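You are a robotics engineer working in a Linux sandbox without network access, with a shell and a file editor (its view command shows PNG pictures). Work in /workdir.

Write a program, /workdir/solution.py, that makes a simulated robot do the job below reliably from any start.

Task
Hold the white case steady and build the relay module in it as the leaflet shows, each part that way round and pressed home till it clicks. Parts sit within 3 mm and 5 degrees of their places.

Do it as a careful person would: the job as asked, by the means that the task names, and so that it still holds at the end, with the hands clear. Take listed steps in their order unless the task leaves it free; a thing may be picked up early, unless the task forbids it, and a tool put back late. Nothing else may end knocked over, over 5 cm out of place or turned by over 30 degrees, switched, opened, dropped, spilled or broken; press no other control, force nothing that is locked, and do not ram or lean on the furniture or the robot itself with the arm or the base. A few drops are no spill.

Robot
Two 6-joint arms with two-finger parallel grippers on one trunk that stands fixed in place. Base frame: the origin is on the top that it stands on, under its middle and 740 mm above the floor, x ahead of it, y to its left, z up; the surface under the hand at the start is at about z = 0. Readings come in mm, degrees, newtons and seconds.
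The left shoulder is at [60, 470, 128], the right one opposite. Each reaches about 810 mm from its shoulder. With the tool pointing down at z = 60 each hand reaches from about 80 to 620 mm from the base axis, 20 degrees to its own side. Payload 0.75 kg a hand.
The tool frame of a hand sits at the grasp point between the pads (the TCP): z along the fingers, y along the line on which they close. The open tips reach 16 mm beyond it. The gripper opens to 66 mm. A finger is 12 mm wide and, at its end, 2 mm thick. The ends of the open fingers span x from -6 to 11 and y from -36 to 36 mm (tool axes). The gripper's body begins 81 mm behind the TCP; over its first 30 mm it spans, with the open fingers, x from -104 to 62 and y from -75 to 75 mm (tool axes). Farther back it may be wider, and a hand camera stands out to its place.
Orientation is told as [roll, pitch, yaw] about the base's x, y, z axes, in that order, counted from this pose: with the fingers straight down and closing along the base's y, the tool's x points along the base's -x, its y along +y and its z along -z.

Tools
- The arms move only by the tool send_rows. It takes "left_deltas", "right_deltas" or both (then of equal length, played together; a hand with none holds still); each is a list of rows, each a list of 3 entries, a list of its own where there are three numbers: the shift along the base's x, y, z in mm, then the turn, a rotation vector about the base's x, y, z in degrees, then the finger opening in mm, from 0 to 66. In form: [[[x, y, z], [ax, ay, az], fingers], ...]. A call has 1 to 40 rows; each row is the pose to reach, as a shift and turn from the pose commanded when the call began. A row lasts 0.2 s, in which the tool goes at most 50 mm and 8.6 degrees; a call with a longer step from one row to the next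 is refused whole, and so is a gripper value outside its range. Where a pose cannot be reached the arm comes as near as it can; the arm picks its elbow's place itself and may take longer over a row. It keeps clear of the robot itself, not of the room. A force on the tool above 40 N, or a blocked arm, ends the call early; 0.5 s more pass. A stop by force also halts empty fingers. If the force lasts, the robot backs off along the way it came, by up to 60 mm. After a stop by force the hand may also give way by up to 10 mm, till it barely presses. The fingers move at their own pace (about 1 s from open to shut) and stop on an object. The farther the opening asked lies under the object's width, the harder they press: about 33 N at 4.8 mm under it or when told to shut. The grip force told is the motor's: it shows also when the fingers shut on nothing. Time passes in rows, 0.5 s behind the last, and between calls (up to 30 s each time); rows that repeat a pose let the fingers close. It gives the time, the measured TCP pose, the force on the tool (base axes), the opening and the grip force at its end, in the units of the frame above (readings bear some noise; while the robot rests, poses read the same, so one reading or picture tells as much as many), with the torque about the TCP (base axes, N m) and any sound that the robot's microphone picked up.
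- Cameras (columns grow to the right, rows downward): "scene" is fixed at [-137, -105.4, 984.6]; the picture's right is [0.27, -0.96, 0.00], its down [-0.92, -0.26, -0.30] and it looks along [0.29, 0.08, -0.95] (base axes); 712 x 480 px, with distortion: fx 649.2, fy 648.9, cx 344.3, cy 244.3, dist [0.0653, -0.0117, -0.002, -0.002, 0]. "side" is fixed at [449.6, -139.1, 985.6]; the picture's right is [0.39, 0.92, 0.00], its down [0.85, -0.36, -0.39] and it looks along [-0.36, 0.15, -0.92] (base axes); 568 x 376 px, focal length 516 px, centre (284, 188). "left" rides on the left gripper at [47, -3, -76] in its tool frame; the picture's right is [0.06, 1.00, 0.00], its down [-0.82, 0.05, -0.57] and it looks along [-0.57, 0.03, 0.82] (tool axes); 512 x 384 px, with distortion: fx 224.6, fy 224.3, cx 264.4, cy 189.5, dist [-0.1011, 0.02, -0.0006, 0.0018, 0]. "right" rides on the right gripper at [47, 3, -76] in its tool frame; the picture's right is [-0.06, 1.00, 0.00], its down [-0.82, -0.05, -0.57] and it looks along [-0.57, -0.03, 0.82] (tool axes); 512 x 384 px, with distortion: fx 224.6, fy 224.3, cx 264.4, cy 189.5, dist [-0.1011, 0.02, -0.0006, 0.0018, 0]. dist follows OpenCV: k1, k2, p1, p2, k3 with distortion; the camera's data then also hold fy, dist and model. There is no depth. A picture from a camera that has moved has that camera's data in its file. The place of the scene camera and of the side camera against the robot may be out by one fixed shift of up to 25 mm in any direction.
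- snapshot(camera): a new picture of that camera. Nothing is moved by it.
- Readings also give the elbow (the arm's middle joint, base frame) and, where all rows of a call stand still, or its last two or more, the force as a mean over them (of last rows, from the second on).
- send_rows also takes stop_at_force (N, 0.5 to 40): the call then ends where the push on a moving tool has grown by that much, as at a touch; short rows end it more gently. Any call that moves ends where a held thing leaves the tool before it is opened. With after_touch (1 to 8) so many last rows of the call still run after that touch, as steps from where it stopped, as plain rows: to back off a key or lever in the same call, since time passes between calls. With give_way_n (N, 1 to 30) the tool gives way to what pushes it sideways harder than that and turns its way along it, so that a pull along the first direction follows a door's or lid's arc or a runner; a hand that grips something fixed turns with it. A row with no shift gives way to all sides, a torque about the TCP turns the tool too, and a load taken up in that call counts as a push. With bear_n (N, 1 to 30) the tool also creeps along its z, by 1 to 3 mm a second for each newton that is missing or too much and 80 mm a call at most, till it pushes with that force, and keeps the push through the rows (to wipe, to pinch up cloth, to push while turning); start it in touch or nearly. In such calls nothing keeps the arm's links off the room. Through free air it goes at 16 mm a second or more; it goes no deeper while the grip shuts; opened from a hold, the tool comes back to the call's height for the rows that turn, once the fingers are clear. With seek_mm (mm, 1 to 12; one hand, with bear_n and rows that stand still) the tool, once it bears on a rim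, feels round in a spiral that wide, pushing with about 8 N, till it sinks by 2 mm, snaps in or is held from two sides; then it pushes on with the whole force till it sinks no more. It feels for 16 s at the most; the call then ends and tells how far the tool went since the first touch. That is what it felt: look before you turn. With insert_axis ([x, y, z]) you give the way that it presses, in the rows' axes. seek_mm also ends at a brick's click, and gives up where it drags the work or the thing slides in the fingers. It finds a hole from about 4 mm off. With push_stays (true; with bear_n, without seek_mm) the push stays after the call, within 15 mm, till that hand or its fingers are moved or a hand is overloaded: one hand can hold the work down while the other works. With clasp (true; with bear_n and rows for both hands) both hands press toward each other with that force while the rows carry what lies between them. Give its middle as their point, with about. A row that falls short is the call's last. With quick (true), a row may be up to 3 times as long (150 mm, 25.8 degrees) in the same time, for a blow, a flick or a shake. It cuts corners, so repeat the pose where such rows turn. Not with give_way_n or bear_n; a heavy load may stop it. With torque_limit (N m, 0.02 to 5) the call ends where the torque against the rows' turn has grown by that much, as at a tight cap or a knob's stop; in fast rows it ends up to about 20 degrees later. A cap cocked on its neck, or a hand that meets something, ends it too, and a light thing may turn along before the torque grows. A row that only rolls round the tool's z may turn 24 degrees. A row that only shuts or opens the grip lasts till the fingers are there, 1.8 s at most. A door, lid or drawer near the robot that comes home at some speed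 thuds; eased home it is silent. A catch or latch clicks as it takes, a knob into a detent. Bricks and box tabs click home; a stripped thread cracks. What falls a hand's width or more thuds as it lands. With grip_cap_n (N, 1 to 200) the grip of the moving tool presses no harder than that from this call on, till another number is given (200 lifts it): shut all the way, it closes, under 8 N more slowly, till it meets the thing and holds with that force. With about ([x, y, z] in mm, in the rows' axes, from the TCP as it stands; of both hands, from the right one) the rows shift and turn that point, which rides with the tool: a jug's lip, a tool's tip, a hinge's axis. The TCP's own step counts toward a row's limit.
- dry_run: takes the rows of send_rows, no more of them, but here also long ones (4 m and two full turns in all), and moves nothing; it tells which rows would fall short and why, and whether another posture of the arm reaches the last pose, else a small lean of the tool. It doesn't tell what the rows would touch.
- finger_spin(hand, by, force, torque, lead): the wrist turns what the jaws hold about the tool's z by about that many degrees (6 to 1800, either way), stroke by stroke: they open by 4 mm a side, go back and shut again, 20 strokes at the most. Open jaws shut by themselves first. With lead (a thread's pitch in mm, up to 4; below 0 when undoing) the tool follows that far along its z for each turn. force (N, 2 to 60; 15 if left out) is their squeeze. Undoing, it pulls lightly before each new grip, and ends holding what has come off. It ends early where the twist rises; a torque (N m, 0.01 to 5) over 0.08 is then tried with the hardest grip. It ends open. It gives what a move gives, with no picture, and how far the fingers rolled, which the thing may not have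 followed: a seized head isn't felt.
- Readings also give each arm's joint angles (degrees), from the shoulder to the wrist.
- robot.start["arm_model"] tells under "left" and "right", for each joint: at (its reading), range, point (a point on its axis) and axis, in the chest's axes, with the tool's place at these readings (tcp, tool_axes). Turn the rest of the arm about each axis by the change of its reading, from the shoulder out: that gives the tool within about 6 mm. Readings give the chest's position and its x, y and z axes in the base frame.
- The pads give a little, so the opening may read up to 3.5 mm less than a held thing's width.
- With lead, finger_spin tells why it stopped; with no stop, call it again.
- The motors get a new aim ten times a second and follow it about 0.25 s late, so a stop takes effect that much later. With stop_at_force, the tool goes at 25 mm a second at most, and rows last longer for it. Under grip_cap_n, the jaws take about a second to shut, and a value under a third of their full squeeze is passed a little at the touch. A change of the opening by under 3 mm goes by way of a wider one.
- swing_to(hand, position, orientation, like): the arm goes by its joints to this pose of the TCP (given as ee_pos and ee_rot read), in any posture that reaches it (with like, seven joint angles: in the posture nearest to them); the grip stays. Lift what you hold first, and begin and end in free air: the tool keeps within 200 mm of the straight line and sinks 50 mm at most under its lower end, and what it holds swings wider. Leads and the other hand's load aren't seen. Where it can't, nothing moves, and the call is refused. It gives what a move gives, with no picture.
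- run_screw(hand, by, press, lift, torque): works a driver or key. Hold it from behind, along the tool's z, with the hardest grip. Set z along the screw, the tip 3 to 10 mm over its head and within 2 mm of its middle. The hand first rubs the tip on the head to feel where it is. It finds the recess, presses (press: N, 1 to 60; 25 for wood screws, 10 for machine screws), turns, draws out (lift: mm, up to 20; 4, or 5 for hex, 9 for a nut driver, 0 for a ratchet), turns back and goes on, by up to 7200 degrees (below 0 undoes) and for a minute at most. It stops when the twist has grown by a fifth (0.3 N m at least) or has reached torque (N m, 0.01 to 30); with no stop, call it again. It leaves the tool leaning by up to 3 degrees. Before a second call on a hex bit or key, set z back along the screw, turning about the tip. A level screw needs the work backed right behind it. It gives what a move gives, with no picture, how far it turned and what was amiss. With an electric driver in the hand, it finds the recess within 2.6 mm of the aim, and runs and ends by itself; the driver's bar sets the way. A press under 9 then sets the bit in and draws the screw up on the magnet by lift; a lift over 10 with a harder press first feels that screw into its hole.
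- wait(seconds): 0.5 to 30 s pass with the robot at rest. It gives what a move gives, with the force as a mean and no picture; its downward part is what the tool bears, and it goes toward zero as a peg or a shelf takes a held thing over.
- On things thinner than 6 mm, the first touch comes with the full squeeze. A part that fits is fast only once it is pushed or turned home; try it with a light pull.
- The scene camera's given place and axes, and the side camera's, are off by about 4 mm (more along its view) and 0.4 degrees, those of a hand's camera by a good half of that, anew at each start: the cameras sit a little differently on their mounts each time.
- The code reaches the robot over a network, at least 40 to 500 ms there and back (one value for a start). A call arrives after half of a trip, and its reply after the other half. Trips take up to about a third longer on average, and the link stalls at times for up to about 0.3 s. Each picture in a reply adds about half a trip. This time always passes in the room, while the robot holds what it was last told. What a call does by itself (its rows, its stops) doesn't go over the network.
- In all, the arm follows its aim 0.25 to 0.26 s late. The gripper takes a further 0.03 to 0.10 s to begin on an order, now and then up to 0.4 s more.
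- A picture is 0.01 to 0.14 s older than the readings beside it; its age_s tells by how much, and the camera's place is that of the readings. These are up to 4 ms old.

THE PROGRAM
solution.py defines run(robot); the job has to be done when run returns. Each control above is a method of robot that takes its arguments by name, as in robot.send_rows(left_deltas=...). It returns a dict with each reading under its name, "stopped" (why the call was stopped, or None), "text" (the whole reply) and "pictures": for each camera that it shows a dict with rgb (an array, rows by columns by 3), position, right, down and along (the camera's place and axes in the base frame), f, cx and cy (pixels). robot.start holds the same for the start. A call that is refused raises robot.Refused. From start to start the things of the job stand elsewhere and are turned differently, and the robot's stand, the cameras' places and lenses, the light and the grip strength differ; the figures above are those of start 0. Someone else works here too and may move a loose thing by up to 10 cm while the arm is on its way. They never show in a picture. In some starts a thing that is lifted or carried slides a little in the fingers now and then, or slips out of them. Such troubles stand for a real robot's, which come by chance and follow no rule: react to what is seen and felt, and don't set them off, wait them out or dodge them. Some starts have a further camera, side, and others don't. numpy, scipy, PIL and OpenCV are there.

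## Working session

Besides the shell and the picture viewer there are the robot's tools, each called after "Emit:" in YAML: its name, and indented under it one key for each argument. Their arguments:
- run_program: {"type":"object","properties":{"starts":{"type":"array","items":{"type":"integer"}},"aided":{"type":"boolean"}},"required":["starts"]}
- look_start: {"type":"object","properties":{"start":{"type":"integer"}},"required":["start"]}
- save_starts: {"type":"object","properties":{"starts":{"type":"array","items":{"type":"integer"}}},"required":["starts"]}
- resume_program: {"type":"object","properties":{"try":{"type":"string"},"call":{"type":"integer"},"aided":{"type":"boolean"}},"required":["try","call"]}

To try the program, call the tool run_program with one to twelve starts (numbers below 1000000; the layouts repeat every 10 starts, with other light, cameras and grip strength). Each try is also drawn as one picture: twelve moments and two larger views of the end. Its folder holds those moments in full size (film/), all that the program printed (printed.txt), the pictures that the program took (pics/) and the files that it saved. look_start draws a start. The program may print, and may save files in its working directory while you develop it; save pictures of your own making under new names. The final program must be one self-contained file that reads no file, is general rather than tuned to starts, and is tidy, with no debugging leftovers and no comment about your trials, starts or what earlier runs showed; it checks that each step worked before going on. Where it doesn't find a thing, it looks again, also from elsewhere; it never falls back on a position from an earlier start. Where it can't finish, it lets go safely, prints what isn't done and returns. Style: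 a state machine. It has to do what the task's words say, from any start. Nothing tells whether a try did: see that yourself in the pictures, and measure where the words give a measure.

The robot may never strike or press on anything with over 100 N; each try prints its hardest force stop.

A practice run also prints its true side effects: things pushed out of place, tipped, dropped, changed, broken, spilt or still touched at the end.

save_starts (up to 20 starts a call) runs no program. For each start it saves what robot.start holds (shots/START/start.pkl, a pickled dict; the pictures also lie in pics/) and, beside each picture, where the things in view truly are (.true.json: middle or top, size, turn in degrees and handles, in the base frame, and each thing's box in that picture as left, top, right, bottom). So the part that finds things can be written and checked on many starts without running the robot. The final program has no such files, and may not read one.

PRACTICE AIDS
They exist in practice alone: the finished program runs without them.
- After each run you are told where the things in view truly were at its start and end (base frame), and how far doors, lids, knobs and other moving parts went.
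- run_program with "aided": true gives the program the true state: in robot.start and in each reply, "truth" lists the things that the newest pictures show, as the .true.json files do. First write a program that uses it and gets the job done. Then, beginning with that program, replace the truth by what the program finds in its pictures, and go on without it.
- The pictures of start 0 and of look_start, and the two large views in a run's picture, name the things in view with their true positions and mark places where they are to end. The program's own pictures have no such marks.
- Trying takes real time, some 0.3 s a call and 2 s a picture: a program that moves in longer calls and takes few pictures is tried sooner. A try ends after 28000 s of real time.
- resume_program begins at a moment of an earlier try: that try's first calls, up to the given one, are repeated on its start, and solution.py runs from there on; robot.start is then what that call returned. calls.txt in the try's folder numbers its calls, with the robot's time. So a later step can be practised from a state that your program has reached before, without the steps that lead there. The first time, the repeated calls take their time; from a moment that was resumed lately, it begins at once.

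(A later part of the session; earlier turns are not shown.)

```bash
cd /workdir; ls; ls src dev; wc -l src/*.py dev/*.py
```

```text
dev
pics
runs
shots
solution.py
src
start0
v
dev:
c_models.py
dimfit.py
dims.json
dims.py
e1.py
e2.py
e3.py
e4.py
e_arm_old.py
exp_head.py
fit_fingers.py
items.py
jerr.py
jl.py
kin0.py
ld.py
lib0.py
mkexp.sh
models.py
mont.py
plan_test.py
plot.py
replay.py
search_test.py
sh.py
t.py
vz.py

src:
a_geom.py
b_solid.py
d_view.py
d_wsearch.py
e_kin.py
f_arm.py
g_things.py
g_world.py
h_job.py
i_work.py
    75 src/a_geom.py
   107 src/b_solid.py
   198 src/d_view.py
   134 src/d_wsearch.py
   195 src/e_kin.py
   169 src/f_arm.py
   125 src/g_things.py
   106 src/g_world.py
   235 src/h_job.py
   147 src/i_work.py
     3 dev/c_models.py
    48 dev/dimfit.py
    18 dev/dims.py
    50 dev/e1.py
    12 dev/e2.py
    48 dev/e3.py
     3 dev/e4.py
   180 dev/e_arm_old.py
    61 dev/exp_head.py
    13 dev/fit_fingers.py
    18 dev/items.py
    16 dev/jerr.py
    16 dev/jl.py
    29 dev/kin0.py
     8 dev/ld.py
    22 dev/lib0.py
    59 dev/models.py
    15 dev/mont.py
    20 dev/plan_test.py
    13 dev/plot.py
    26 dev/replay.py
    24 dev/search_test.py
    16 dev/sh.py
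     5 dev/t.py
    20 dev/vz.py
  2234 total
```

```bash
cd /workdir; cat src/a_geom.py src/b_solid.py src/d_view.py
```

```text
import itertools
from dataclasses import dataclass

import cv2
import numpy as np
from scipy.spatial import ConvexHull, cKDTree
from scipy.spatial.transform import Rotation

# ----------------------------------------------------------------------------
# Poses: 4 x 4 matrices in mm; angles in degrees.
# ----------------------------------------------------------------------------


def shift(x=0.0, y=0.0, z=0.0):
    pose = np.eye(4)
    pose[:3, 3] = x, y, z
    return pose


def turn(x=0.0, y=0.0, z=0.0):
    pose = np.eye(4)
    pose[:3, :3] = cv2.Rodrigues(np.radians([float(x), float(y), float(z)]))[0]
    return pose


def inverse(pose):
    back = np.eye(4)
    back[:3, :3] = pose[:3, :3].T
    back[:3, 3] = -pose[:3, :3].T @ pose[:3, 3]
    return back


def apply(pose, points):
    return np.asarray(points, float) @ pose[:3, :3].T + pose[:3, 3]


def from_twist(twist):
    """The pose of a shift and a rotation vector, given as six numbers."""
    return shift(*twist[:3]) @ turn(*twist[3:])


def to_twist(pose):
    return np.r_[pose[:3, 3], Rotation.from_matrix(pose[:3, :3]).as_rotvec(degrees=True)]


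def step_between(start, end):
    """Shift and turn from one pose to another, in the axes they are given in."""
    angles = Rotation.from_matrix(end[:3, :3] @ start[:3, :3].T).as_rotvec(degrees=True)
    return np.r_[end[:3, 3] - start[:3, 3], angles]


def stepped(pose, step):
    return shift(*(pose[:3, 3] + step[:3])) @ turn(*step[3:]) @ shift(*-pose[:3, 3]) @ pose


def yaw_of(pose):
    return np.degrees(np.arctan2(pose[1, 0], pose[0, 0]))


def tilt_of(pose):
    return np.degrees(np.arccos(np.clip(pose[2, 2], -1, 1)))


def wrapped(angle):
    return (angle + 180) % 360 - 180


def upright(x, y, z, yaw):
    return shift(x, y, z) @ turn(z=yaw)


def norm(vector):
    return float(np.linalg.norm(vector))


# ----------------------------------------------------------------------------
# Solid models: convex pieces with a colour each, which rays can be cast at.
# ----------------------------------------------------------------------------

COLOURS = {
    'table': (122, 154, 178), 'white': (228, 228, 226), 'key': (222, 70, 56),
    'pcb': (44, 106, 62), 'header': (74, 160, 80), 'socket': (60, 58, 62),
    'hole': (30, 30, 32), 'fins': (215, 215, 220), 'hood': (184, 186, 192),
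    'band': (44, 96, 186), 'ink': (55, 55, 58), 'tray': (62, 61, 66),
    'orange': (226, 122, 38), 'blue': (44, 86, 180), 'silver': (175, 176, 182),
    'red': (170, 40, 36), 'yellow': (216, 184, 40), 'label': (225, 225, 228),
    'gold': (200, 160, 70), 'black': (48, 47, 52), 'screen': (150, 178, 145),
    'plug': (74, 165, 84), 'screw': (150, 150, 150), 'finger': (30, 31, 33),
}
NAMES = list(COLOURS)
PALETTE = np.array([COLOURS[name] for name in NAMES], np.float32)
SIDE_SHADE = 0.62
MAX_PLANES = 12


def prism(outline, z0, z1, colour):
    """A convex, counter-clockwise outline raised from z0 to z1."""
    outline = np.array(outline, float)
    after = np.roll(outline, -1, axis=0)
    normals = (after - outline)[:, ::-1] * [1, -1]
    normals /= np.linalg.norm(normals, axis=1, keepdims=True)
    planes = [[0, 0, 1, z1], [0, 0, -1, -z0]]
    planes += [[n[0], n[1], 0, n @ p] for n, p in zip(normals, outline)]
    edges = [[[*p, z1], [*q, z1]] for p, q in zip(outline, after)]
    if z1 - z0 > 0.5:
        edges += [[[*p, z0], [*q, z0]] for p, q in zip(outline, after)]
        edges += [[[*p, z0], [*p, z1]] for p in outline]
    return np.array(planes, float), np.array(edges, float), colour


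def box(x0, x1, y0, y1, z0, z1, colour):
    (x0, x1), (y0, y1) = sorted((x0, x1)), sorted((y0, y1))
    return prism([(x0, y0), (x1, y0), (x1, y1), (x0, y1)], z0, z1, colour)


def patch(x0, x1, y0, y1, z, colour):
    return box(x0, x1, y0, y1, z, z + 0.05, colour)


def dot(x, y, radius, z, colour):
    angles = np.radians(np.arange(8) * 45 + 22.5)
    return prism(np.c_[x + radius * np.cos(angles), y + radius * np.sin(angles)], z, z + 0.05, colour)


def loft(first, second, colour):
    """The convex body between two rings of as many corners."""
    first, second = np.array(first, float), np.array(second, float)
    planes = np.unique((ConvexHull(np.r_[first, second]).equations * [1, 1, 1, -1]).round(5), axis=0)
    edges = np.stack([np.r_[first, second, first],
                      np.r_[np.roll(first, 1, axis=0), np.roll(second, 1, axis=0), second]], axis=1)
    return planes, edges, colour


class Shape:
    """Convex pieces, with their edges cut into short lengths."""

    def __init__(self, pieces, spacing=5.0):
        self.planes = np.zeros((len(pieces), MAX_PLANES, 4), np.float32)
        self.planes[:, :, 3] = 1
        for k, (planes, _, _) in enumerate(pieces):
            self.planes[k, :len(planes)] = planes
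        self.colours = np.array([NAMES.index(colour) for _, _, colour in pieces])
        self.edges = np.concatenate([edges for _, edges, _ in pieces])
        spans = self.edges[:, 1] - self.edges[:, 0]
        counts = np.maximum(1, np.round(np.linalg.norm(spans, axis=1) / spacing)).astype(int)
        self.edge_of = np.repeat(np.arange(len(counts)), counts)
        self.along = np.concatenate([(np.arange(n) + 0.5) / n for n in counts])
        self.points = self.edges[self.edge_of, 0] + spans[self.edge_of] * self.along[:, None]
        self.halves = (spans / counts[:, None] / 2)[self.edge_of]
        corners = self.edges.reshape(-1, 3)
        self.low, self.high = corners.min(axis=0), corners.max(axis=0)
        self.middle = (self.low + self.high) / 2


def cast(bodies, origin, rays):
    """First hits of rays on (shape, pose) pairs: depth, colour number and normal."""
    depth = np.full(len(rays), np.inf, np.float32)
    colour = np.full(len(rays), NAMES.index('table'))
    normal = np.zeros((len(rays), 3), np.float32)
    for shape, pose in bodies:
        start = apply(inverse(pose), origin).astype(np.float32)
        local = (rays @ pose[:3, :3]).astype(np.float32) + np.float32(1e-9)
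        low, high = (shape.low - 0.1 - start) / local, (shape.high + 0.1 - start) / local
        near = np.flatnonzero(np.minimum(low, high).max(axis=1) < np.maximum(low, high).min(axis=1))
        if not len(near):
            continue
        planes = shape.planes.transpose(1, 0, 2)
        slope = planes[:, :, :3] @ local[near].T + np.float32(1e-12)
        reach = (planes[:, :, 3] - planes[:, :, :3] @ start)[:, :, None] / slope
        entries = np.where(slope < 0, reach, -np.inf)
        enter, leave = entries.max(axis=0), np.where(slope > 0, reach, np.inf).min(axis=0)
        enter = np.where((enter < leave) & (enter > 0), enter, np.inf)
        piece, index = enter.argmin(axis=0), np.arange(len(near))
        closer = enter[piece, index] < depth[near]
        piece, index = piece[closer], index[closer]
        face = entries[:, piece, index].argmax(axis=0)
        depth[near[index]] = enter[piece, index]
        colour[near[index]] = shape.colours[piece]
        normal[near[index]] = shape.planes[piece, face, :3] @ pose[:3, :3].T
    return depth, colour, normal


# ----------------------------------------------------------------------------
# Seeing: fitting a model's edges to a picture gives its pose in the camera.
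# ----------------------------------------------------------------------------


class View:
    """One picture with its lens. All model poses in it are in the camera's frame."""

    def __init__(self, picture):
        self.rgb = np.asarray(picture['rgb'], np.float32)
        self.smooth = cv2.GaussianBlur(self.rgb, (0, 0), 0.7)
        self.size = np.array(self.rgb.shape[1::-1])
        self.focal = np.array([picture['f'], picture.get('fy', picture['f'])])
        self.centre = np.array([picture['cx'], picture['cy']]) - PIXEL_ORIGIN
        self.dist = np.array(picture.get('dist', np.zeros(5)), float)
        axes = np.array([picture['right'], picture['down'], picture['along']], float).T
        self.given = shift(*picture['position'])
        self.given[:3, :3] = Rotation.from_matrix(axes).as_matrix()
        self.eye, self.fingers, self.colours = None, [], None

    @property
    def pose(self):
        return self.eye.pose() if self.eye else self.given

    def project(self, points):
        depth = np.maximum(points[..., 2], 1.0)
        x, y = points[..., 0] / depth, points[..., 1] / depth
        k1, k2, p1, p2, k3 = self.dist[:5]
        r2 = np.minimum(x * x + y * y, 4.0)
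        gain = 1 + r2 * (k1 + r2 * (k2 + r2 * k3))
        u = x * gain + 2 * p1 * x * y + p2 * (r2 + 2 * x * x)
        v = y * gain + 2 * p2 * x * y + p1 * (r2 + 2 * y * y)
        return np.stack([u, v], axis=-1) * self.focal + self.centre

    def inside(self, pixels, margin=2):
        return ((pixels > margin) & (pixels < self.size - 1 - margin)).all(axis=-1)

    def sample(self, pixels):
        flat = pixels.reshape(len(pixels), -1, 2).astype(np.float32)
        found = cv2.remap(self.smooth, flat[..., 0], flat[..., 1], cv2.INTER_LINEAR,
                          borderMode=cv2.BORDER_REPLICATE)
        return found.reshape(*pixels.shape[:-1], 3)


def unit(vectors):
    return vectors / np.maximum(np.linalg.norm(vectors, axis=-1, keepdims=True), 1e-9)


class Edges:
    """The lengths of edge that a group of bodies should show, and the contrast across each."""

    def __init__(self, view, group, pose, others, up):
        bodies = [(shape, pose @ place) for shape, place in group] + list(others)
        points = np.concatenate([apply(place, shape.points) for shape, place in group])
        halves = np.concatenate([shape.halves @ place[:3, :3].T for shape, place in group])
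        seen, half = apply(pose, points), halves @ pose[:3, :3].T
        span = view.project(seen + half) - view.project(seen - half)
        keep = np.flatnonzero(view.inside(view.project(seen), 4) & (seen[:, 2] > 20)
                              & (np.linalg.norm(span, axis=1) > 1.5))
        distance = np.linalg.norm(seen[keep], axis=1)
        keep = keep[cast(bodies + view.fingers, np.zeros(3), unit(seen[keep]))[0] > distance - 0.6]
        rays, across = unit(seen[keep]), unit(np.cross(seen[keep], half[keep]))
        rays = np.r_[rays + across * 1.3 / view.focal[0], rays - across * 1.3 / view.focal[0]]
        depth, colour, normal = cast(bodies + view.fingers, np.zeros(3), rays)
        level = np.where(normal.any(axis=1), np.abs(normal @ up), 1.0)
        shade = np.log(PALETTE[colour] * (SIDE_SHADE + (1 - SIDE_SHADE) * level)[:, None] + 15)
        n = len(keep)
        contrast = shade[:n] - shade[n:]
        same = colour[:n] == colour[n:]
        height = (rays * normal).sum(axis=1) * np.minimum(depth, 1e4)
        flat = same & ((normal[:n] * normal[n:]).sum(axis=1) > 0.9) & (np.abs(height[:n] - height[n:]) < 2)
        own = NAMES.index('finger') in group[0][0].colours
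        at_finger = (colour[:n] == NAMES.index('finger')) | (colour[n:] == NAMES.index('finger'))
        good = ~flat & (~same if own else ~at_finger)
        self.index = keep[good]
        self.points, self.halves = points[self.index], halves[self.index]
        self.across = across[good] @ pose[:3, :3]
        self.contrast, self.same = contrast[good], same[good]
        self.colours = np.c_[colour[:n], colour[n:]][good]
        self.length = np.linalg.norm(span[self.index], axis=1)

    def measure(self, view, pose, reach):
        """Samples the picture across each length: how much each offset looks like that edge."""
        seen, half = apply(pose, self.points), self.halves @ pose[:3, :3].T
        self.pixels = view.project(seen)
        span = (view.project(seen + half) - view.project(seen - half)) / 2
        self.normals = unit(span)[:, ::-1] * [1, -1]
        towards = view.project(seen + 0.1 * self.across @ pose[:3, :3].T) - self.pixels
        self.normals *= np.sign((towards * self.normals).sum(axis=1))[:, None]
        offsets, taps = np.arange(-reach - 2, reach + 3), np.linspace(-0.75, 0.75, 5)
        grid = (self.pixels[:, None, None] + self.normals[:, None, None] * offsets[:, None, None]
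                + span[:, None, None] * taps[:, None])
        profile = view.sample(grid).mean(axis=2)
        rise = profile[:, 2:] - profile[:, :-2]
        relative = rise / ((profile[:, 2:] + profile[:, :-2]) / 2 + 25)
        brightness = self.contrast.mean(axis=1)
        hue = self.contrast - brightness[:, None]
        sure = np.where(self.same, 0.0, np.clip(np.abs(brightness) / 0.5, 0, 1))
        light = relative.mean(axis=2) * np.where(brightness < 0, -1, 1)[:, None]
        wrong_way = np.where(self.same, 0.7, 0.6 - 1.1 * sure)[:, None]
        tint = (relative * unit(hue)[:, None]).sum(axis=2)
        tinted = np.clip(np.linalg.norm(hue, axis=1) / 0.3, 0, 1)[:, None]
        response = (np.where(light > 0, light, -light * wrong_way) * (1 - 0.6 * tinted * (1 - sure[:, None]))
                    + 1.5 * tinted * tint)
        peak = (response[:, 1:-1] > response[:, :-2]) & (response[:, 1:-1] >= response[:, 2:])
        self.strength = np.clip((response[:, 1:-1] - 0.02) / 0.12, 0, 1)
        self.strength *= view.inside(grid[:, 2:-2, 2], 1)
        rival = cv2.dilate(response.astype(np.float32), np.ones((1, 9), np.uint8))[:, 1:-1]
        self.peaks = self.strength * peak * np.clip(response[:, 1:-1] / np.maximum(rival, 1e-6), 0, 1)
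        steep = np.linalg.norm(rise, axis=2)
        self.spots = offsets[2:-2] + summit(response)
        near = np.abs(summit(steep, 1.5))
        self.spots = np.where(near < 1.3, offsets[2:-2] + summit(steep, 1.5), self.spots)
        self.reach = reach

    def offsets(self, view, pose):
        return ((view.project(apply(pose, self.points)) - self.pixels) * self.normals).sum(axis=1)

    def slopes(self, view, pose, pivot):
        """Change of each offset with a twist of the group about a frame of its own."""
        base = self.offsets(view, pose)
        nudged = [pose @ pivot @ from_twist(0.01 * axis) @ inverse(pivot) for axis in np.eye(6)]
        return base, np.stack([self.offsets(view, p) - base for p in nudged], axis=1) / 0.01

    def match(self, offsets, blur):
        """For each length, the residual to the edges found near it, and a weight."""
        gaps = self.spots - offsets[:, None]
        odds = self.peaks * np.exp(-0.5 * (gaps / blur) ** 2)
        total = odds.sum(axis=1)
        return (odds * gaps).sum(axis=1) / (total + 1e-9), total / (total + 0.25)


def summit(values, limit=0.5):
    """Sub-sample place of the top of a parabola through each three neighbours."""
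    bend = 2 * values[:, 1:-1] - values[:, :-2] - values[:, 2:]
    place = 0.5 * (values[:, 2:] - values[:, :-2]) / np.maximum(bend, 1e-6)
    return np.where(bend > 0, np.clip(place, -limit, limit), limit)


class Fit:
    def __init__(self, pose, support=0.0, count=0, spread=None, edges=None):
        self.pose, self.support, self.count, self.edges = pose, support, count, edges
        self.spread = np.full(6, np.inf) if spread is None else spread


def fit(view, group, guess, doubt, others=(), pivot=None, up=None, reach=10):
    """Refines the pose of a rigid group of bodies in the camera's frame.

    doubt: how far off the guess may be (mm and degrees, in the pivot's axes).
    """
    pivot = shift(*group[0][0].middle) if pivot is None else pivot
    up = guess[:3, 2] if up is None else up
    doubt, twist = np.array(doubt, float), np.zeros(6)

    def posed(values):
        return guess @ pivot @ from_twist(values) @ inverse(pivot)

    rounds = ((reach, (2.5, 1.8, 1.4)), (5, (1.4, 1.1, 0.9)), (3, (0.9, 0.8, 0.8)))
    for number, (span, blurs) in enumerate(rounds):
        if number < 2:
            edges = Edges(view, group, posed(twist), others, up)
            if len(edges.points) < 8:
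                return Fit(guess)
            worth = np.clip(edges.length / 8, 0.3, 1) * np.where(edges.same, 0.5, 1)
        edges.measure(view, posed(twist), span)
        if number == 0 and reach > 4:
            twist = best_start(edges, edges.slopes(view, guess, pivot)[1], doubt, worth)
        for blur in blurs:
            offsets, slopes = edges.slopes(view, posed(twist), pivot)
            residual, weight = edges.match(offsets, blur)
            weighted = slopes.T * (weight * worth / EDGE_NOISE ** 2)
            information = weighted @ slopes + np.diag(doubt ** -2.0)
            twist = twist + np.linalg.solve(information, weighted @ residual - twist / doubt ** 2)
    edges.residual, edges.weight = edges.match(edges.offsets(view, posed(twist)), 0.8)
    support = float((edges.weight * worth).sum() / worth.sum() / 0.8)
    spread = np.sqrt(np.diag(np.linalg.inv(information)))
    return Fit(posed(twist), support, len(worth), spread, edges)


def best_start(edges, slopes, doubt, worth):
    """The twist that lays most edges on the picture's, by sampling ever nearer the best ones."""
    random = np.random.default_rng(0)
    rows = np.arange(len(worth))[:, None]
    field = np.pad(edges.peaks, ((0, 0), (1, 1))).astype(np.float32)
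    best, scale = np.zeros((1, 6)), 1.0
    for count, width in ((2500, 1.6), (900, 1.3), (500, 1.0)):
        trials = np.r_[best, best[random.integers(len(best), size=count)]
                       + random.normal(size=(count, 6)) * doubt * scale]
        soft = np.minimum(cv2.GaussianBlur(field, (9, 1), width) * 2.5 * width, 1) * worth[:, None]
        soft[:, [0, -1]] = 0
        columns = np.clip(np.rint(slopes @ trials.T).astype(int) + edges.reach + 1, 0, field.shape[1] - 1)
        score = soft[rows, columns].sum(axis=0) / worth.sum() - 0.004 * ((trials / doubt) ** 2).sum(axis=1)
        best, scale = trials[np.argsort(-score)[:12]], scale * 0.35
    return best[0]


PIXEL_ORIGIN = 0.0
EDGE_NOISE = 1.0
```

```bash
cd /workdir; cat src/e_kin.py src/f_arm.py src/g_things.py
```

```text
# ----------------------------------------------------------------------------
# Arms: kinematics, the room they take, and ways round obstacles.
# ----------------------------------------------------------------------------

HANDS = ('left', 'right')
FINGERS_DOWN = np.diag([-1.0, 1.0, -1.0, 1.0])
UPPER_ARM, FOREARM, WRIST_TO_TCP = np.array([59.55, 0.0, 300.0]), 300.0, 199.7
JOINT_LOW = np.array([-170.0, -60.0, 12.0, -150.0, -100.0, -172.0])
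JOINT_HIGH = np.array([170.0, 68.0, 172.0, 150.0, 123.0, 172.0])
OPEN = 66.0


def mirror(hand):
    return 1.0 if hand == 'right' else -1.0


def shoulder(hand):
    return np.array([60.0, -470.0 * mirror(hand), 128.0])


def hinge(axis, angles):
    """Turns about a coordinate axis, for any array of angles."""
    angles = np.radians(angles)
    poses = np.zeros(np.shape(angles) + (4, 4)) + np.eye(4)
    i, j = (axis + 1) % 3, (axis + 2) % 3
    poses[..., i, i] = poses[..., j, j] = np.cos(angles)
    poses[..., j, i], poses[..., i, j] = np.sin(angles), -np.sin(angles)
    return poses


def links(hand, joints):
    """Frames of the upper arm, the forearm, the wrist and the TCP, for one posture or many."""
    sign, angle = mirror(hand), np.asarray(joints, float).T
    upper = shift(*shoulder(hand)) @ hinge(2, sign * angle[0]) @ hinge(1, angle[1])
    fore = upper @ shift(*UPPER_ARM) @ hinge(1, angle[2] - 90)
    wrist = fore @ shift(FOREARM) @ hinge(0, sign * angle[3]) @ hinge(1, angle[4])
    return upper, fore, wrist, wrist @ hinge(0, sign * angle[5]) @ shift(WRIST_TO_TCP) @ hinge(1, 90)


def tcp_at(hand, joints):
    return links(hand, joints)[3]


def joints_for(hand, pose, near=np.zeros(6)):
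    """Joint angles for a TCP pose, elbow up, the forearm rolled as in near; None if too far."""
    sign = mirror(hand)
    wrist = pose[:3, 3] - WRIST_TO_TCP * pose[:3, 2] - shoulder(hand)
    upper, reach = norm(UPPER_ARM), norm(wrist)
    if not 20 < reach < upper + FOREARM - 0.1:
        return None
    offset = np.arctan2(UPPER_ARM[0], UPPER_ARM[2])
    at_shoulder = np.arccos((upper ** 2 + reach ** 2 - FOREARM ** 2) / (2 * upper * reach))
    at_elbow = np.arccos((upper ** 2 + FOREARM ** 2 - reach ** 2) / (2 * upper * FOREARM))
    pan, lean, bend = np.degrees([np.arctan2(wrist[1], wrist[0]),
                                  np.arctan2(norm(wrist[:2]), wrist[2]) - at_shoulder - offset,
                                  np.pi - at_elbow + offset])
    rest = (inverse(turn(z=pan) @ turn(y=lean + bend - 90)) @ pose @ turn(y=-90))[:3, :3]
    roll, pitch, spin = np.degrees([np.arctan2(rest[1, 0], -rest[2, 0]),
                                    np.arccos(np.clip(rest[0, 0], -1, 1)),
                                    np.arctan2(rest[0, 1], rest[0, 2])])
    joints = np.array([sign * pan, lean, bend, sign * roll, pitch, sign * spin])
    if abs(wrapped(joints[3] - near[3])) > 90:
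        joints[3:] = wrapped(joints[3] + 180), -pitch, wrapped(joints[5] + 180)
    return joints


def reachable(hand, pose, near=np.zeros(6)):
    """Joint angles for a pose, if they lie within the joints' working ranges."""
    joints = joints_for(hand, pose, near)
    return joints if joints is not None and ((joints > JOINT_LOW) & (joints < JOINT_HIGH)).all() else None


def jacobian(hand, joints):
    """TCP shift (mm) and turn (degrees) for a degree of each joint."""
    here = tcp_at(hand, joints)
    return np.stack([step_between(here, there) / 0.01 for there in tcp_at(hand, joints + 0.01 * np.eye(6))], axis=1)


def pointing(position, yaw=0.0, pitch=0.0, roll=0.0):
    """A TCP pose with the fingers down, then leant in its own axes."""
    return shift(*position) @ turn(z=yaw) @ FINGERS_DOWN @ turn(y=pitch) @ turn(x=roll)


def beads(first, last, count):
    """Balls (x, y, z, radius) in a row."""
    return np.linspace(first, last, count)


UPPER_BALLS = np.r_[beads([0, 0, 100, 28], [0, 0, 260, 28], 5), beads([0, 0, 300, 36], [60, 0, 300, 36], 3)]
FORE_BALLS = np.r_[beads([45, 0, 0, 28], [150, 0, 0, 24], 4), beads([185, 0, 0, 32], [300, 0, 0, 32], 4)]
HAND_BALLS = np.r_[beads([0, 0, -190, 30], [0, 0, -125, 32], 3),
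                   beads([12, -62, -96, 16], [12, 62, -96, 16], 7), beads([-12, -62, -96, 16], [-12, 62, -96, 16], 7),
                   [[-42, 0, -122, 20], [50, 0, -80, 15], [32, 0, -98, 12]],
                   [[x, y, z, 15] for y in (-9, 9) for x, z in ((-78, -120), (-96, -111))]]
TIP_BALLS = np.array([[x, y, z, r] for z, y, r, xs in ((14.5, 1.5, 1.5, (-0.3, 6.9)), (10.5, 1.5, 1.5, (-1.5, 7.6)),
                                                       (6, 2, 2, (-2.3, 7.8)), (1, 3, 3, (-2.8, 7.7)),
                                                       (-6, 4.5, 4.5, (-3.5, 7.5)), (-16, 8, 7.5, (-4, 7)))
                      for x in xs])
ROOT_BALLS = np.array([[-6, 14, -33, 12], [9, 14, -33, 12], [-8, 22, -55, 17], [10, 22, -55, 18]], float)


def both_fingers(balls, opening):
    finger = balls + [0, opening / 2, 0, 0]
    return np.r_[finger, finger * [1, -1, 1, 1]]


def hand_balls(opening):
    return np.r_[HAND_BALLS, both_fingers(np.r_[TIP_BALLS, ROOT_BALLS], opening)]


def placed(frames, balls):
    """Balls carried into the base frame by one frame or many."""
    centres = balls[:, :3] @ np.swapaxes(frames[..., :3, :3], -1, -2) + frames[..., None, :3, 3]
    return np.concatenate([centres, np.broadcast_to(balls[:, 3:], centres.shape[:-1] + (1,))], axis=-1)


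def arm_balls(hand, joints, tool_balls):
    upper, fore, _, tool = links(hand, joints)
    return np.concatenate([placed(upper, UPPER_BALLS), placed(fore, FORE_BALLS), placed(tool, tool_balls)], axis=-2)


POST_BALLS = np.r_[[[0, 0, 14, 50], [0, 0, 36, 49], [0, 0, 74, 40]], beads([-10, 0, 115, 23], [-198, 0, 640, 23], 24)]
BASE_BALLS = np.array([[60 + x, y, z, r] for y in (-470, 470)
                       for x, z, r in ((0, 15, 66), (0, 60, 66), (0, 130, 52), (-140, 30, 70))])
BASE_PLATES = [(shift(60, y) @ turn(z=yaw), np.array([-98.0, -41, 0]), np.array([98.0, 41, 12]))
               for y in (-470, 470) for yaw in (0, 45, 90, 135)]
WALL_Y = 605.0


def ball_gaps(balls, others):
    return (np.linalg.norm(balls[..., None, :3] - others[:, :3], axis=-1) - others[:, 3]).min(axis=-1) - balls[..., 3]


def box_gaps(balls, boxes):
    gaps = np.full(balls.shape[:-1], np.inf)
    for pose, low, high in boxes:
        local = (balls[..., :3] - pose[:3, 3]) @ pose[:3, :3]
        beyond = np.maximum(low - local, local - high)
        gaps = np.minimum(gaps, np.linalg.norm(np.maximum(beyond, 0), axis=-1) + np.minimum(beyond.max(axis=-1), 0))
    return gaps - balls[..., 3]


class Room:
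    """What one arm, with what it holds, has to keep clear of."""

    def __init__(self, hand, tool_balls, boxes, balls):
        self.hand, self.tool_balls = hand, tool_balls
        self.boxes, self.balls = BASE_PLATES + boxes, np.r_[POST_BALLS, BASE_BALLS, balls]

    def clearance(self, postures):
        """The least gap in mm for each posture."""
        upper, fore, _, tool = links(self.hand, np.atleast_2d(postures))
        upper_arm, gripper = placed(upper, UPPER_BALLS), placed(tool, self.tool_balls)
        balls = np.concatenate([placed(fore, FORE_BALLS), gripper], axis=1)
        gaps = np.minimum(np.minimum(ball_gaps(balls, self.balls), box_gaps(balls, self.boxes)),
                          balls[..., 2] - balls[..., 3])
        whole = np.concatenate([upper_arm, balls], axis=1)
        own = np.linalg.norm(gripper[:, :, None, :3] - upper_arm[:, None, :, :3], axis=-1)
        own = own - gripper[:, :, None, 3] - upper_arm[:, None, :, 3]
        return np.min([gaps.min(axis=1), (WALL_Y - whole[..., 1] - whole[..., 3]).min(axis=1), own.min(axis=(1, 2))],
                      axis=0)

    def route(self, start, goal, margin=25.0):
        """Postures from start to goal that keep the margin, or as much of it as the two ends allow."""
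        ends = np.minimum(self.clearance([start, goal]) - 2, margin)
        random = np.random.default_rng(1)

        def raised(joints, height):
            pose = shift(*random.normal(size=2) * height / 4, height) @ tcp_at(self.hand, joints)
            found = reachable(self.hand, pose, joints)
            return joints if found is None or abs(found[5] - joints[5]) > 90 else found

        def is_free(path):
            spots = tcp_at(self.hand, path)[:, :3, 3]
            away = np.linalg.norm(spots[:, None] - spots[[0, -1]], axis=2)
            needed = np.minimum((ends + 0.15 * away).min(axis=1), margin)
            return all((self.clearance(path[k::5]) >= needed[k::5]).all() for k in range(min(5, len(path))))

        for attempt in range(160):
            heights = random.uniform(0.3, 1, size=2) * min(40 + 15 * attempt, 260)
            corners = [raised(start, heights[0]), raised(goal, heights[1])] if attempt else []
            if attempt > 12 and attempt % 2:
                middle = np.mean(corners, axis=0) + random.normal(size=6) * [15, 10, 10, 8, 15, 50]
                corners.insert(1, np.clip(middle, JOINT_LOW, JOINT_HIGH))
            path = spaced([start, *corners, goal])
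            if is_free(path):
                return path
        return None


def spaced(corners):
    """Postures at most 1.5 degrees apart along straight lines between the corners."""
    rates = np.array([1, 1, 1, 0.6, 0.6, 0.4]) / 1.5
    return np.concatenate([corners[:1]] + [np.linspace(a, b, int(np.abs((b - a) * rates).max()) + 2)[1:]
                                           for a, b in zip(corners, corners[1:])])
# ----------------------------------------------------------------------------
# Moving: each joint sticks until its aim is beyond a band round where it stands.
# ----------------------------------------------------------------------------

STIFFNESS = np.array([0.75, 4.6, 3.96, 0.18, 0.65, 0.18])  # N m a degree


class Trouble(Exception):
    """A step did not go as it should."""


class Arm:
    """One arm. Its joints and pose are what it reads, put right by the joints' offsets; its aim is as sent."""

    def __init__(self, hand, link):
        self.hand, self.link = hand, link
        self.opening, self.offsets, self.droop = OPEN, np.zeros(6), np.zeros(6)
        self.given_mount = self.mount = None
        self.read(link.reply)
        self.aim = self.read_pose

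    @property
    def joints(self):
        return self.reading + self.offsets

    @property
    def pose(self):
        return tcp_at(self.hand, self.joints)

    def read(self, reply):
        pose = shift(*reply[self.hand + '_ee_pos'])
        pose[:3, :3] = Rotation.from_euler('xyz', reply[self.hand + '_ee_rot'], degrees=True).as_matrix()
        self.reading = np.delete(np.array(reply[self.hand + '_joint angles'], float), 2)
        self.stands_at(pose @ FINGERS_DOWN)
        self.gap = reply[self.hand + '_opening']
        self.force = np.array(reply.get(self.hand + '_mean force', reply[self.hand + '_contact_force']))

    def stands_at(self, pose):
        self.read_pose, solved = pose, self.solve(pose)
        if solved is not None and np.abs(solved - self.reading).max() < 3:
            self.reading = solved

    def solve(self, pose):
        return joints_for(self.hand, pose, self.reading)

    def band(self):
        """Half the friction band of each joint; the shoulder's grows with the arm's reach."""
        _, fore, wrist, _ = links(self.hand, self.joints)
        reach = sum(norm((frame[:3, 3] - shoulder(self.hand))[:2]) for frame in (fore, wrist)) / 600
        return np.array([0.12, 0.42 + 0.5 * reach, 0.34, 0.12, 0.12, 0.1])

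    def lead(self):
        """How far each joint's aim is ahead of it."""
        aimed = self.solve(self.aim)
        return self.droop.copy() if aimed is None else wrapped(aimed - self.reading)

    def play(self, poses, opening=None, free=True, **options):
        """Sends the aim through poses, one a row."""
        if opening is not None:
            self.opening = float(np.clip(opening, 0, OPEN))
        before = self.reading
        steps = [step_between(self.aim, pose) for pose in poses]
        rows = [[s[:3].tolist(), s[3:].tolist(), self.opening] for s in steps]
        reply = self.link.call('send_rows', self, poses[-1], **{self.hand + '_deltas': rows}, **options)
        if 'out of reach' in reply['text']:
            self.aim = tcp_at(self.hand, self.reading + self.droop)
        elif free and not reply['stopped']:
            lead, band, moved = self.lead(), self.band(), self.reading - before
            sliding = np.abs(moved) > 0.25
            self.droop = np.where(sliding, lead - np.sign(moved) * band, np.clip(self.droop, lead - band, lead + band))
            self.droop = np.clip(self.droop, -3, 3)
        return reply

    def grip(self, opening, **options):
        return self.play([self.aim], opening, free=False, **options)

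    def aim_at(self, aim, speed=8.0, rest=0, **options):
        """Takes the aim to a pose in short, even rows."""
        step = step_between(self.aim, aim)
        count = min(int(np.ceil(max(norm(step[:3]) / speed, norm(step[3:]) / 3, 1))), 36)
        rows = [stepped(self.aim, step * k / count) for k in range(1, count + 1)]
        return self.play(rows + [aim] * rest, **options)

    def aim_for(self, goal, slack=0.0):
        """The aim that just draws the arm to the goal.

        Wrist joints that are within slack degrees stay, and the stiffer joints make up for them.
        """
        wanted = self.solve(goal)
        if wanted is None:
            raise Trouble(f'the {self.hand} arm cannot reach its goal')
        error = wrapped(wanted - self.joints)
        stays = (np.abs(error) < slack) & (np.arange(6) >= 3)
        if stays.any():
            rates = jacobian(self.hand, self.joints)[:3]
            error[:3] += np.linalg.solve(rates[:, :3], rates[:, stays] @ error[stays])
        pull = np.clip(error / [0.02, 0.1, 0.04, 0.1, 0.1, 0.1], -1, 1)
        lead = np.where(stays, self.lead(), error + self.droop + pull * self.band())
        return tcp_at(self.hand, self.reading + lead)

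    def settle(self, goal, tolerance=0.5, axis=(0, 0, 1), tries=5):
        """Brings the arm to a goal nearby; it may be farther off along the axis than across it."""
        for _ in range(tries):
            error = step_between(self.pose, goal)
            along = error[:3] @ axis
            if max(norm(error[:3] - along * np.array(axis)), abs(along) / 2.5, norm(error[3:]) / 2.5) < tolerance:
                return True
            self.check(self.aim_at(self.aim_for(goal, slack=0.5)))
        return False

    def check(self, reply):
        if reply['stopped'] or 'out of reach' in reply['text']:
            raise Trouble(f'the {self.hand} arm was held up: {reply["stopped"] or "out of reach"}')
        return reply

    def line(self, goal):
        """Postures along a straight way of the TCP."""
        step = step_between(self.pose, goal)
        count = int(max(norm(step[:3]) / 3, norm(step[3:]), 1)) + 1
        path = [self.joints]
        for share in np.arange(1, count + 1) / count:
            path.append(joints_for(self.hand, stepped(self.pose, step * share), path[-1]))
            if path[-1] is None:
                raise Trouble(f'the {self.hand} arm cannot reach its goal')

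    def follow(self, path, opening=None, speed=30.0, **options):
        """Runs along closely spaced postures, easing in and out."""
        heading = np.gradient(path, axis=0)
        leads = self.droop + self.band() * np.clip(heading / (0.05 * np.abs(heading).max() + 1e-9), -1, 1)
        aims = tcp_at(self.hand, path - self.offsets + leads)
        steps = [step_between(a, b) for a, b in zip([self.aim, *aims], aims)]
        cost = np.cumsum([max(norm(s[:3]) / speed, norm(s[3:]) / 6.0, 1e-6) for s in steps])
        rows, done = [], 0.0
        while done < cost[-1] - 1e-6:
            done = min(done + min(1.0, 0.4 + 0.6 * done, 0.2 + 0.5 * (cost[-1] - done)), cost[-1])
            k = min(np.searchsorted(cost, done), len(aims) - 1)
            before = cost[k - 1] if k else 0.0
            rows.append(stepped(aims[k - 1] if k else self.aim, steps[k] * (done - before) / (cost[k] - before)))
        for first in range(0, len(rows), 40):
            reply = self.check(self.play(rows[first:first + 40], opening, **options))
        return reply

    def slide(self, goal, opening=None, speed=14.0, **options):
        return self.follow(self.line(goal), opening, speed, **options)


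class Link:
    """The robot's controls, keeping both arms' readings up to date."""

    def __init__(self, robot):
        self.robot, self.reply = robot, robot.start
        self.arms = {hand: Arm(hand, self) for hand in HANDS}
        self.fixed_cameras = [camera for camera in ('scene', 'side') if camera in robot.start['pictures']]
        self.clicks = 0

    def call(self, control, mover=None, aim=None, **arguments):
        try:
            reply = getattr(self.robot, control)(**arguments)
        except self.robot.Refused as refusal:
            raise Trouble(f'{control} was refused: {refusal}')
        if 'left_ee_pos' in reply:
            self.reply = reply
            for arm in self.arms.values():
                arm.read(reply)
        if mover:
            mover.aim = mover.read_pose if 'is now the measured' in reply['text'] else aim
        self.clicks += any(sound in str(reply.get('heard')) for sound in ('snap', 'click'))
        return reply
# ----------------------------------------------------------------------------
# The things of the job, and the leaflet's steps. A thing's x is the case's long
# axis, away from the red corner; its y points to the back; z is up.
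# ----------------------------------------------------------------------------

DOWN, TO_BACK, TO_FRONT = np.array([0.0, 0, -1]), np.array([0.0, 1, 0]), np.array([0.0, -1, 0])
BOARD_Z = 8.0
SOCKET_Z = BOARD_Z + 10.1 - 7
HOOD_Z = BOARD_Z + 1.6
PLUG_Z = BOARD_Z + 14.6 - 6.4
REST_HEIGHT = {'board': 12.0}

TRAY_PLACES = {'orange relay 1': (-71.2, 30), 'blue relay 1': (-23.2, 30), 'blue relay 2': (24.8, 30),
               'orange relay 2': (72.8, 30), 'radio': (-75, -30), 'converter': (-31, -30),
               'fuse': (7, -30), 'display': (67, -30)}


@dataclass
class Grip:
    """Where the fingers take a thing, in its frame."""
    width: float
    opening: float       # before and after the hold
    middle: tuple        # x and y of the pads
    tips_z: float
    yaws: tuple          # directions in which the hand may face
    pitches: tuple       # leans of the hand, the best first


@dataclass
class Step:
    """One part's way home, in the case's frame."""
    name: str
    kind: str
    hand: str
    home: np.ndarray
    axis: np.ndarray
    depth: float         # from meeting the rim to home


LEANS = (0, -6, -12, -18, -24, -30, -36, 8, 16, 24)
GRIPS = {
    'left ear': Grip(24, 44, (-94, 0), 5.0, (0, 180), (-45, -50, -40, -54, -34, -28, -22, -15, 15, 22, 28, 34)),
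    'right ear': Grip(24, 44, (94, 0), 5.0, (180, 0), (-45, -50, -40, -54, -34, -28, -22, -15, 15, 22, 28, 34)),
    'board': Grip(14, 30, (5.6, 0), 14.0, (90, -90), LEANS + (30,)),
    'hood': Grip(56, 66, (0, 0), 26.0, (0, 180), LEANS + (30,)),
    'orange': Grip(29, 43, (0, 0), 17.0, (0, 180), LEANS),
    'blue': Grip(29, 43, (0, 0), 17.0, (0, 180), LEANS),
    'converter': Grip(32, 46, (0, 0), 15.0, (0, 180), LEANS),
    'radio': Grip(32, 46, (0, 0), 17.0, (0, 180), LEANS),
    'fuse': Grip(22, 36, (0, 0), 15.0, (0, 180), LEANS),
    'display': Grip(38, 52, (0, 0), 9.5, (0, 180), LEANS),
    'plug': Grip(22, 36, (0, -5), 4.0, (90, -90), LEANS),
}
STEPS = (
    [Step('board', 'board', 'left', shift(z=BOARD_Z), DOWN, 14 - BOARD_Z)]
    + [Step(name, name.split()[0], 'right', shift(x, 0, SOCKET_Z), DOWN, 7)
       for name, x in (('orange relay 1', -63), ('blue relay 1', -46), ('blue relay 2', -29),
                       ('orange relay 2', -12), ('converter', 27), ('fuse', 63), ('radio', 46))]
    + [Step('hood', 'hood', 'left', shift(z=HOOD_Z), DOWN, 36),
       Step('display', 'display', 'right', shift(36, 0, HOOD_Z + 41), DOWN, 7)]
    + [Step(f'front plug {k + 1}', 'plug', 'right', upright(x, -47.3, PLUG_Z, 0), TO_BACK, 8)
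       for k, x in enumerate((-36, 36))]
    + [Step(f'back plug {k + 1}', 'plug', 'right', upright(x, 47.3, PLUG_Z, 180), TO_FRONT, 8)
       for k, x in enumerate((-36, 36))])

BULKS = {
    'case': [(-80, 80, -46, 46, 0, 14), (-102, 102, -12, 12, 0, 14)],
    'board': [(-76.5, 76.5, -42.5, 42.5, 0, 1.6), (-72.5, 71, -18, 18, 0, 10.1), (-1.4, 12.6, -20, 20, 0, 31.7)]
    + [(x - 13, x + 13, y - 7, y + 7, 0, 20.4) for x in (-36, 36) for y in (-35.5, 35.5)],
    'rails': [(-50, 50, -48, 48, 0, 12)],
}


def grasp_pose(grip, yaw, pitch):
    """The tool's pose in the thing's frame."""
    tool = pointing((0, 0, 0), yaw, pitch)
    pad, corners = apply(tool, [3.0, 0, 10]), apply(tool, [[-1.8, 0, 16], [8.4, 0, 16]])
    return shift(grip.middle[0] - pad[0], grip.middle[1] - pad[1], grip.tips_z - corners[:, 2].min()) @ tool


class Thing:
    """A thing lies by itself, sits in another, or is held by an arm: its host."""

    def __init__(self, name, kind, place=None, host=None):
        self.name, self.kind, self.shape = name, kind, SHAPES.get(kind)
        self.put(host, place)

    def put(self, host, place):
        self.host, self.place = host, place
        self.seen, self.site = {}, None

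    def pose(self, arm=None):
        """Its pose; for an arm, as that arm's camera last saw it."""
        if isinstance(self.host, Thing):
            return self.host.pose(arm) @ self.place
        if self.host:
            return self.host.pose @ self.place
        return self.seen[arm].pose() if arm in self.seen else self.place

    def root(self):
        return self.host.root() if isinstance(self.host, Thing) else self

    def rest_height(self):
        return REST_HEIGHT.get(self.kind, 0.0)

    def bulk(self):
        if self.kind in BULKS:
            return [(np.array(b[::2], float), np.array(b[1::2], float)) for b in BULKS[self.kind]]
        return [(self.shape.low, self.shape.high)]

    def boxes(self):
        if self.kind == 'leaflet':
            sheet = self.pose() @ shift(0, -96, 0) @ turn(x=62)
            return [(sheet, np.array([-210.0, 0, -120]), np.array([210.0, 300, 0]))]
        return [(self.pose(), low, high) for low, high in self.bulk()]

    def balls(self):
        """Balls that fill it, in its host's frame."""
        found = []
        for low, high in self.bulk():
            radius = np.clip((high - low).min() / 2, 5, 12)
            inset = np.minimum(0.75 * radius, (high - low) / 2)
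            ticks = [np.linspace(a, b, int(np.ceil((b - a) / 28)) + 1) for a, b in zip(low + inset, high - inset)]
            found += [[*centre, radius] for centre in itertools.product(*ticks)]
        return placed(self.place, np.array(found))
```

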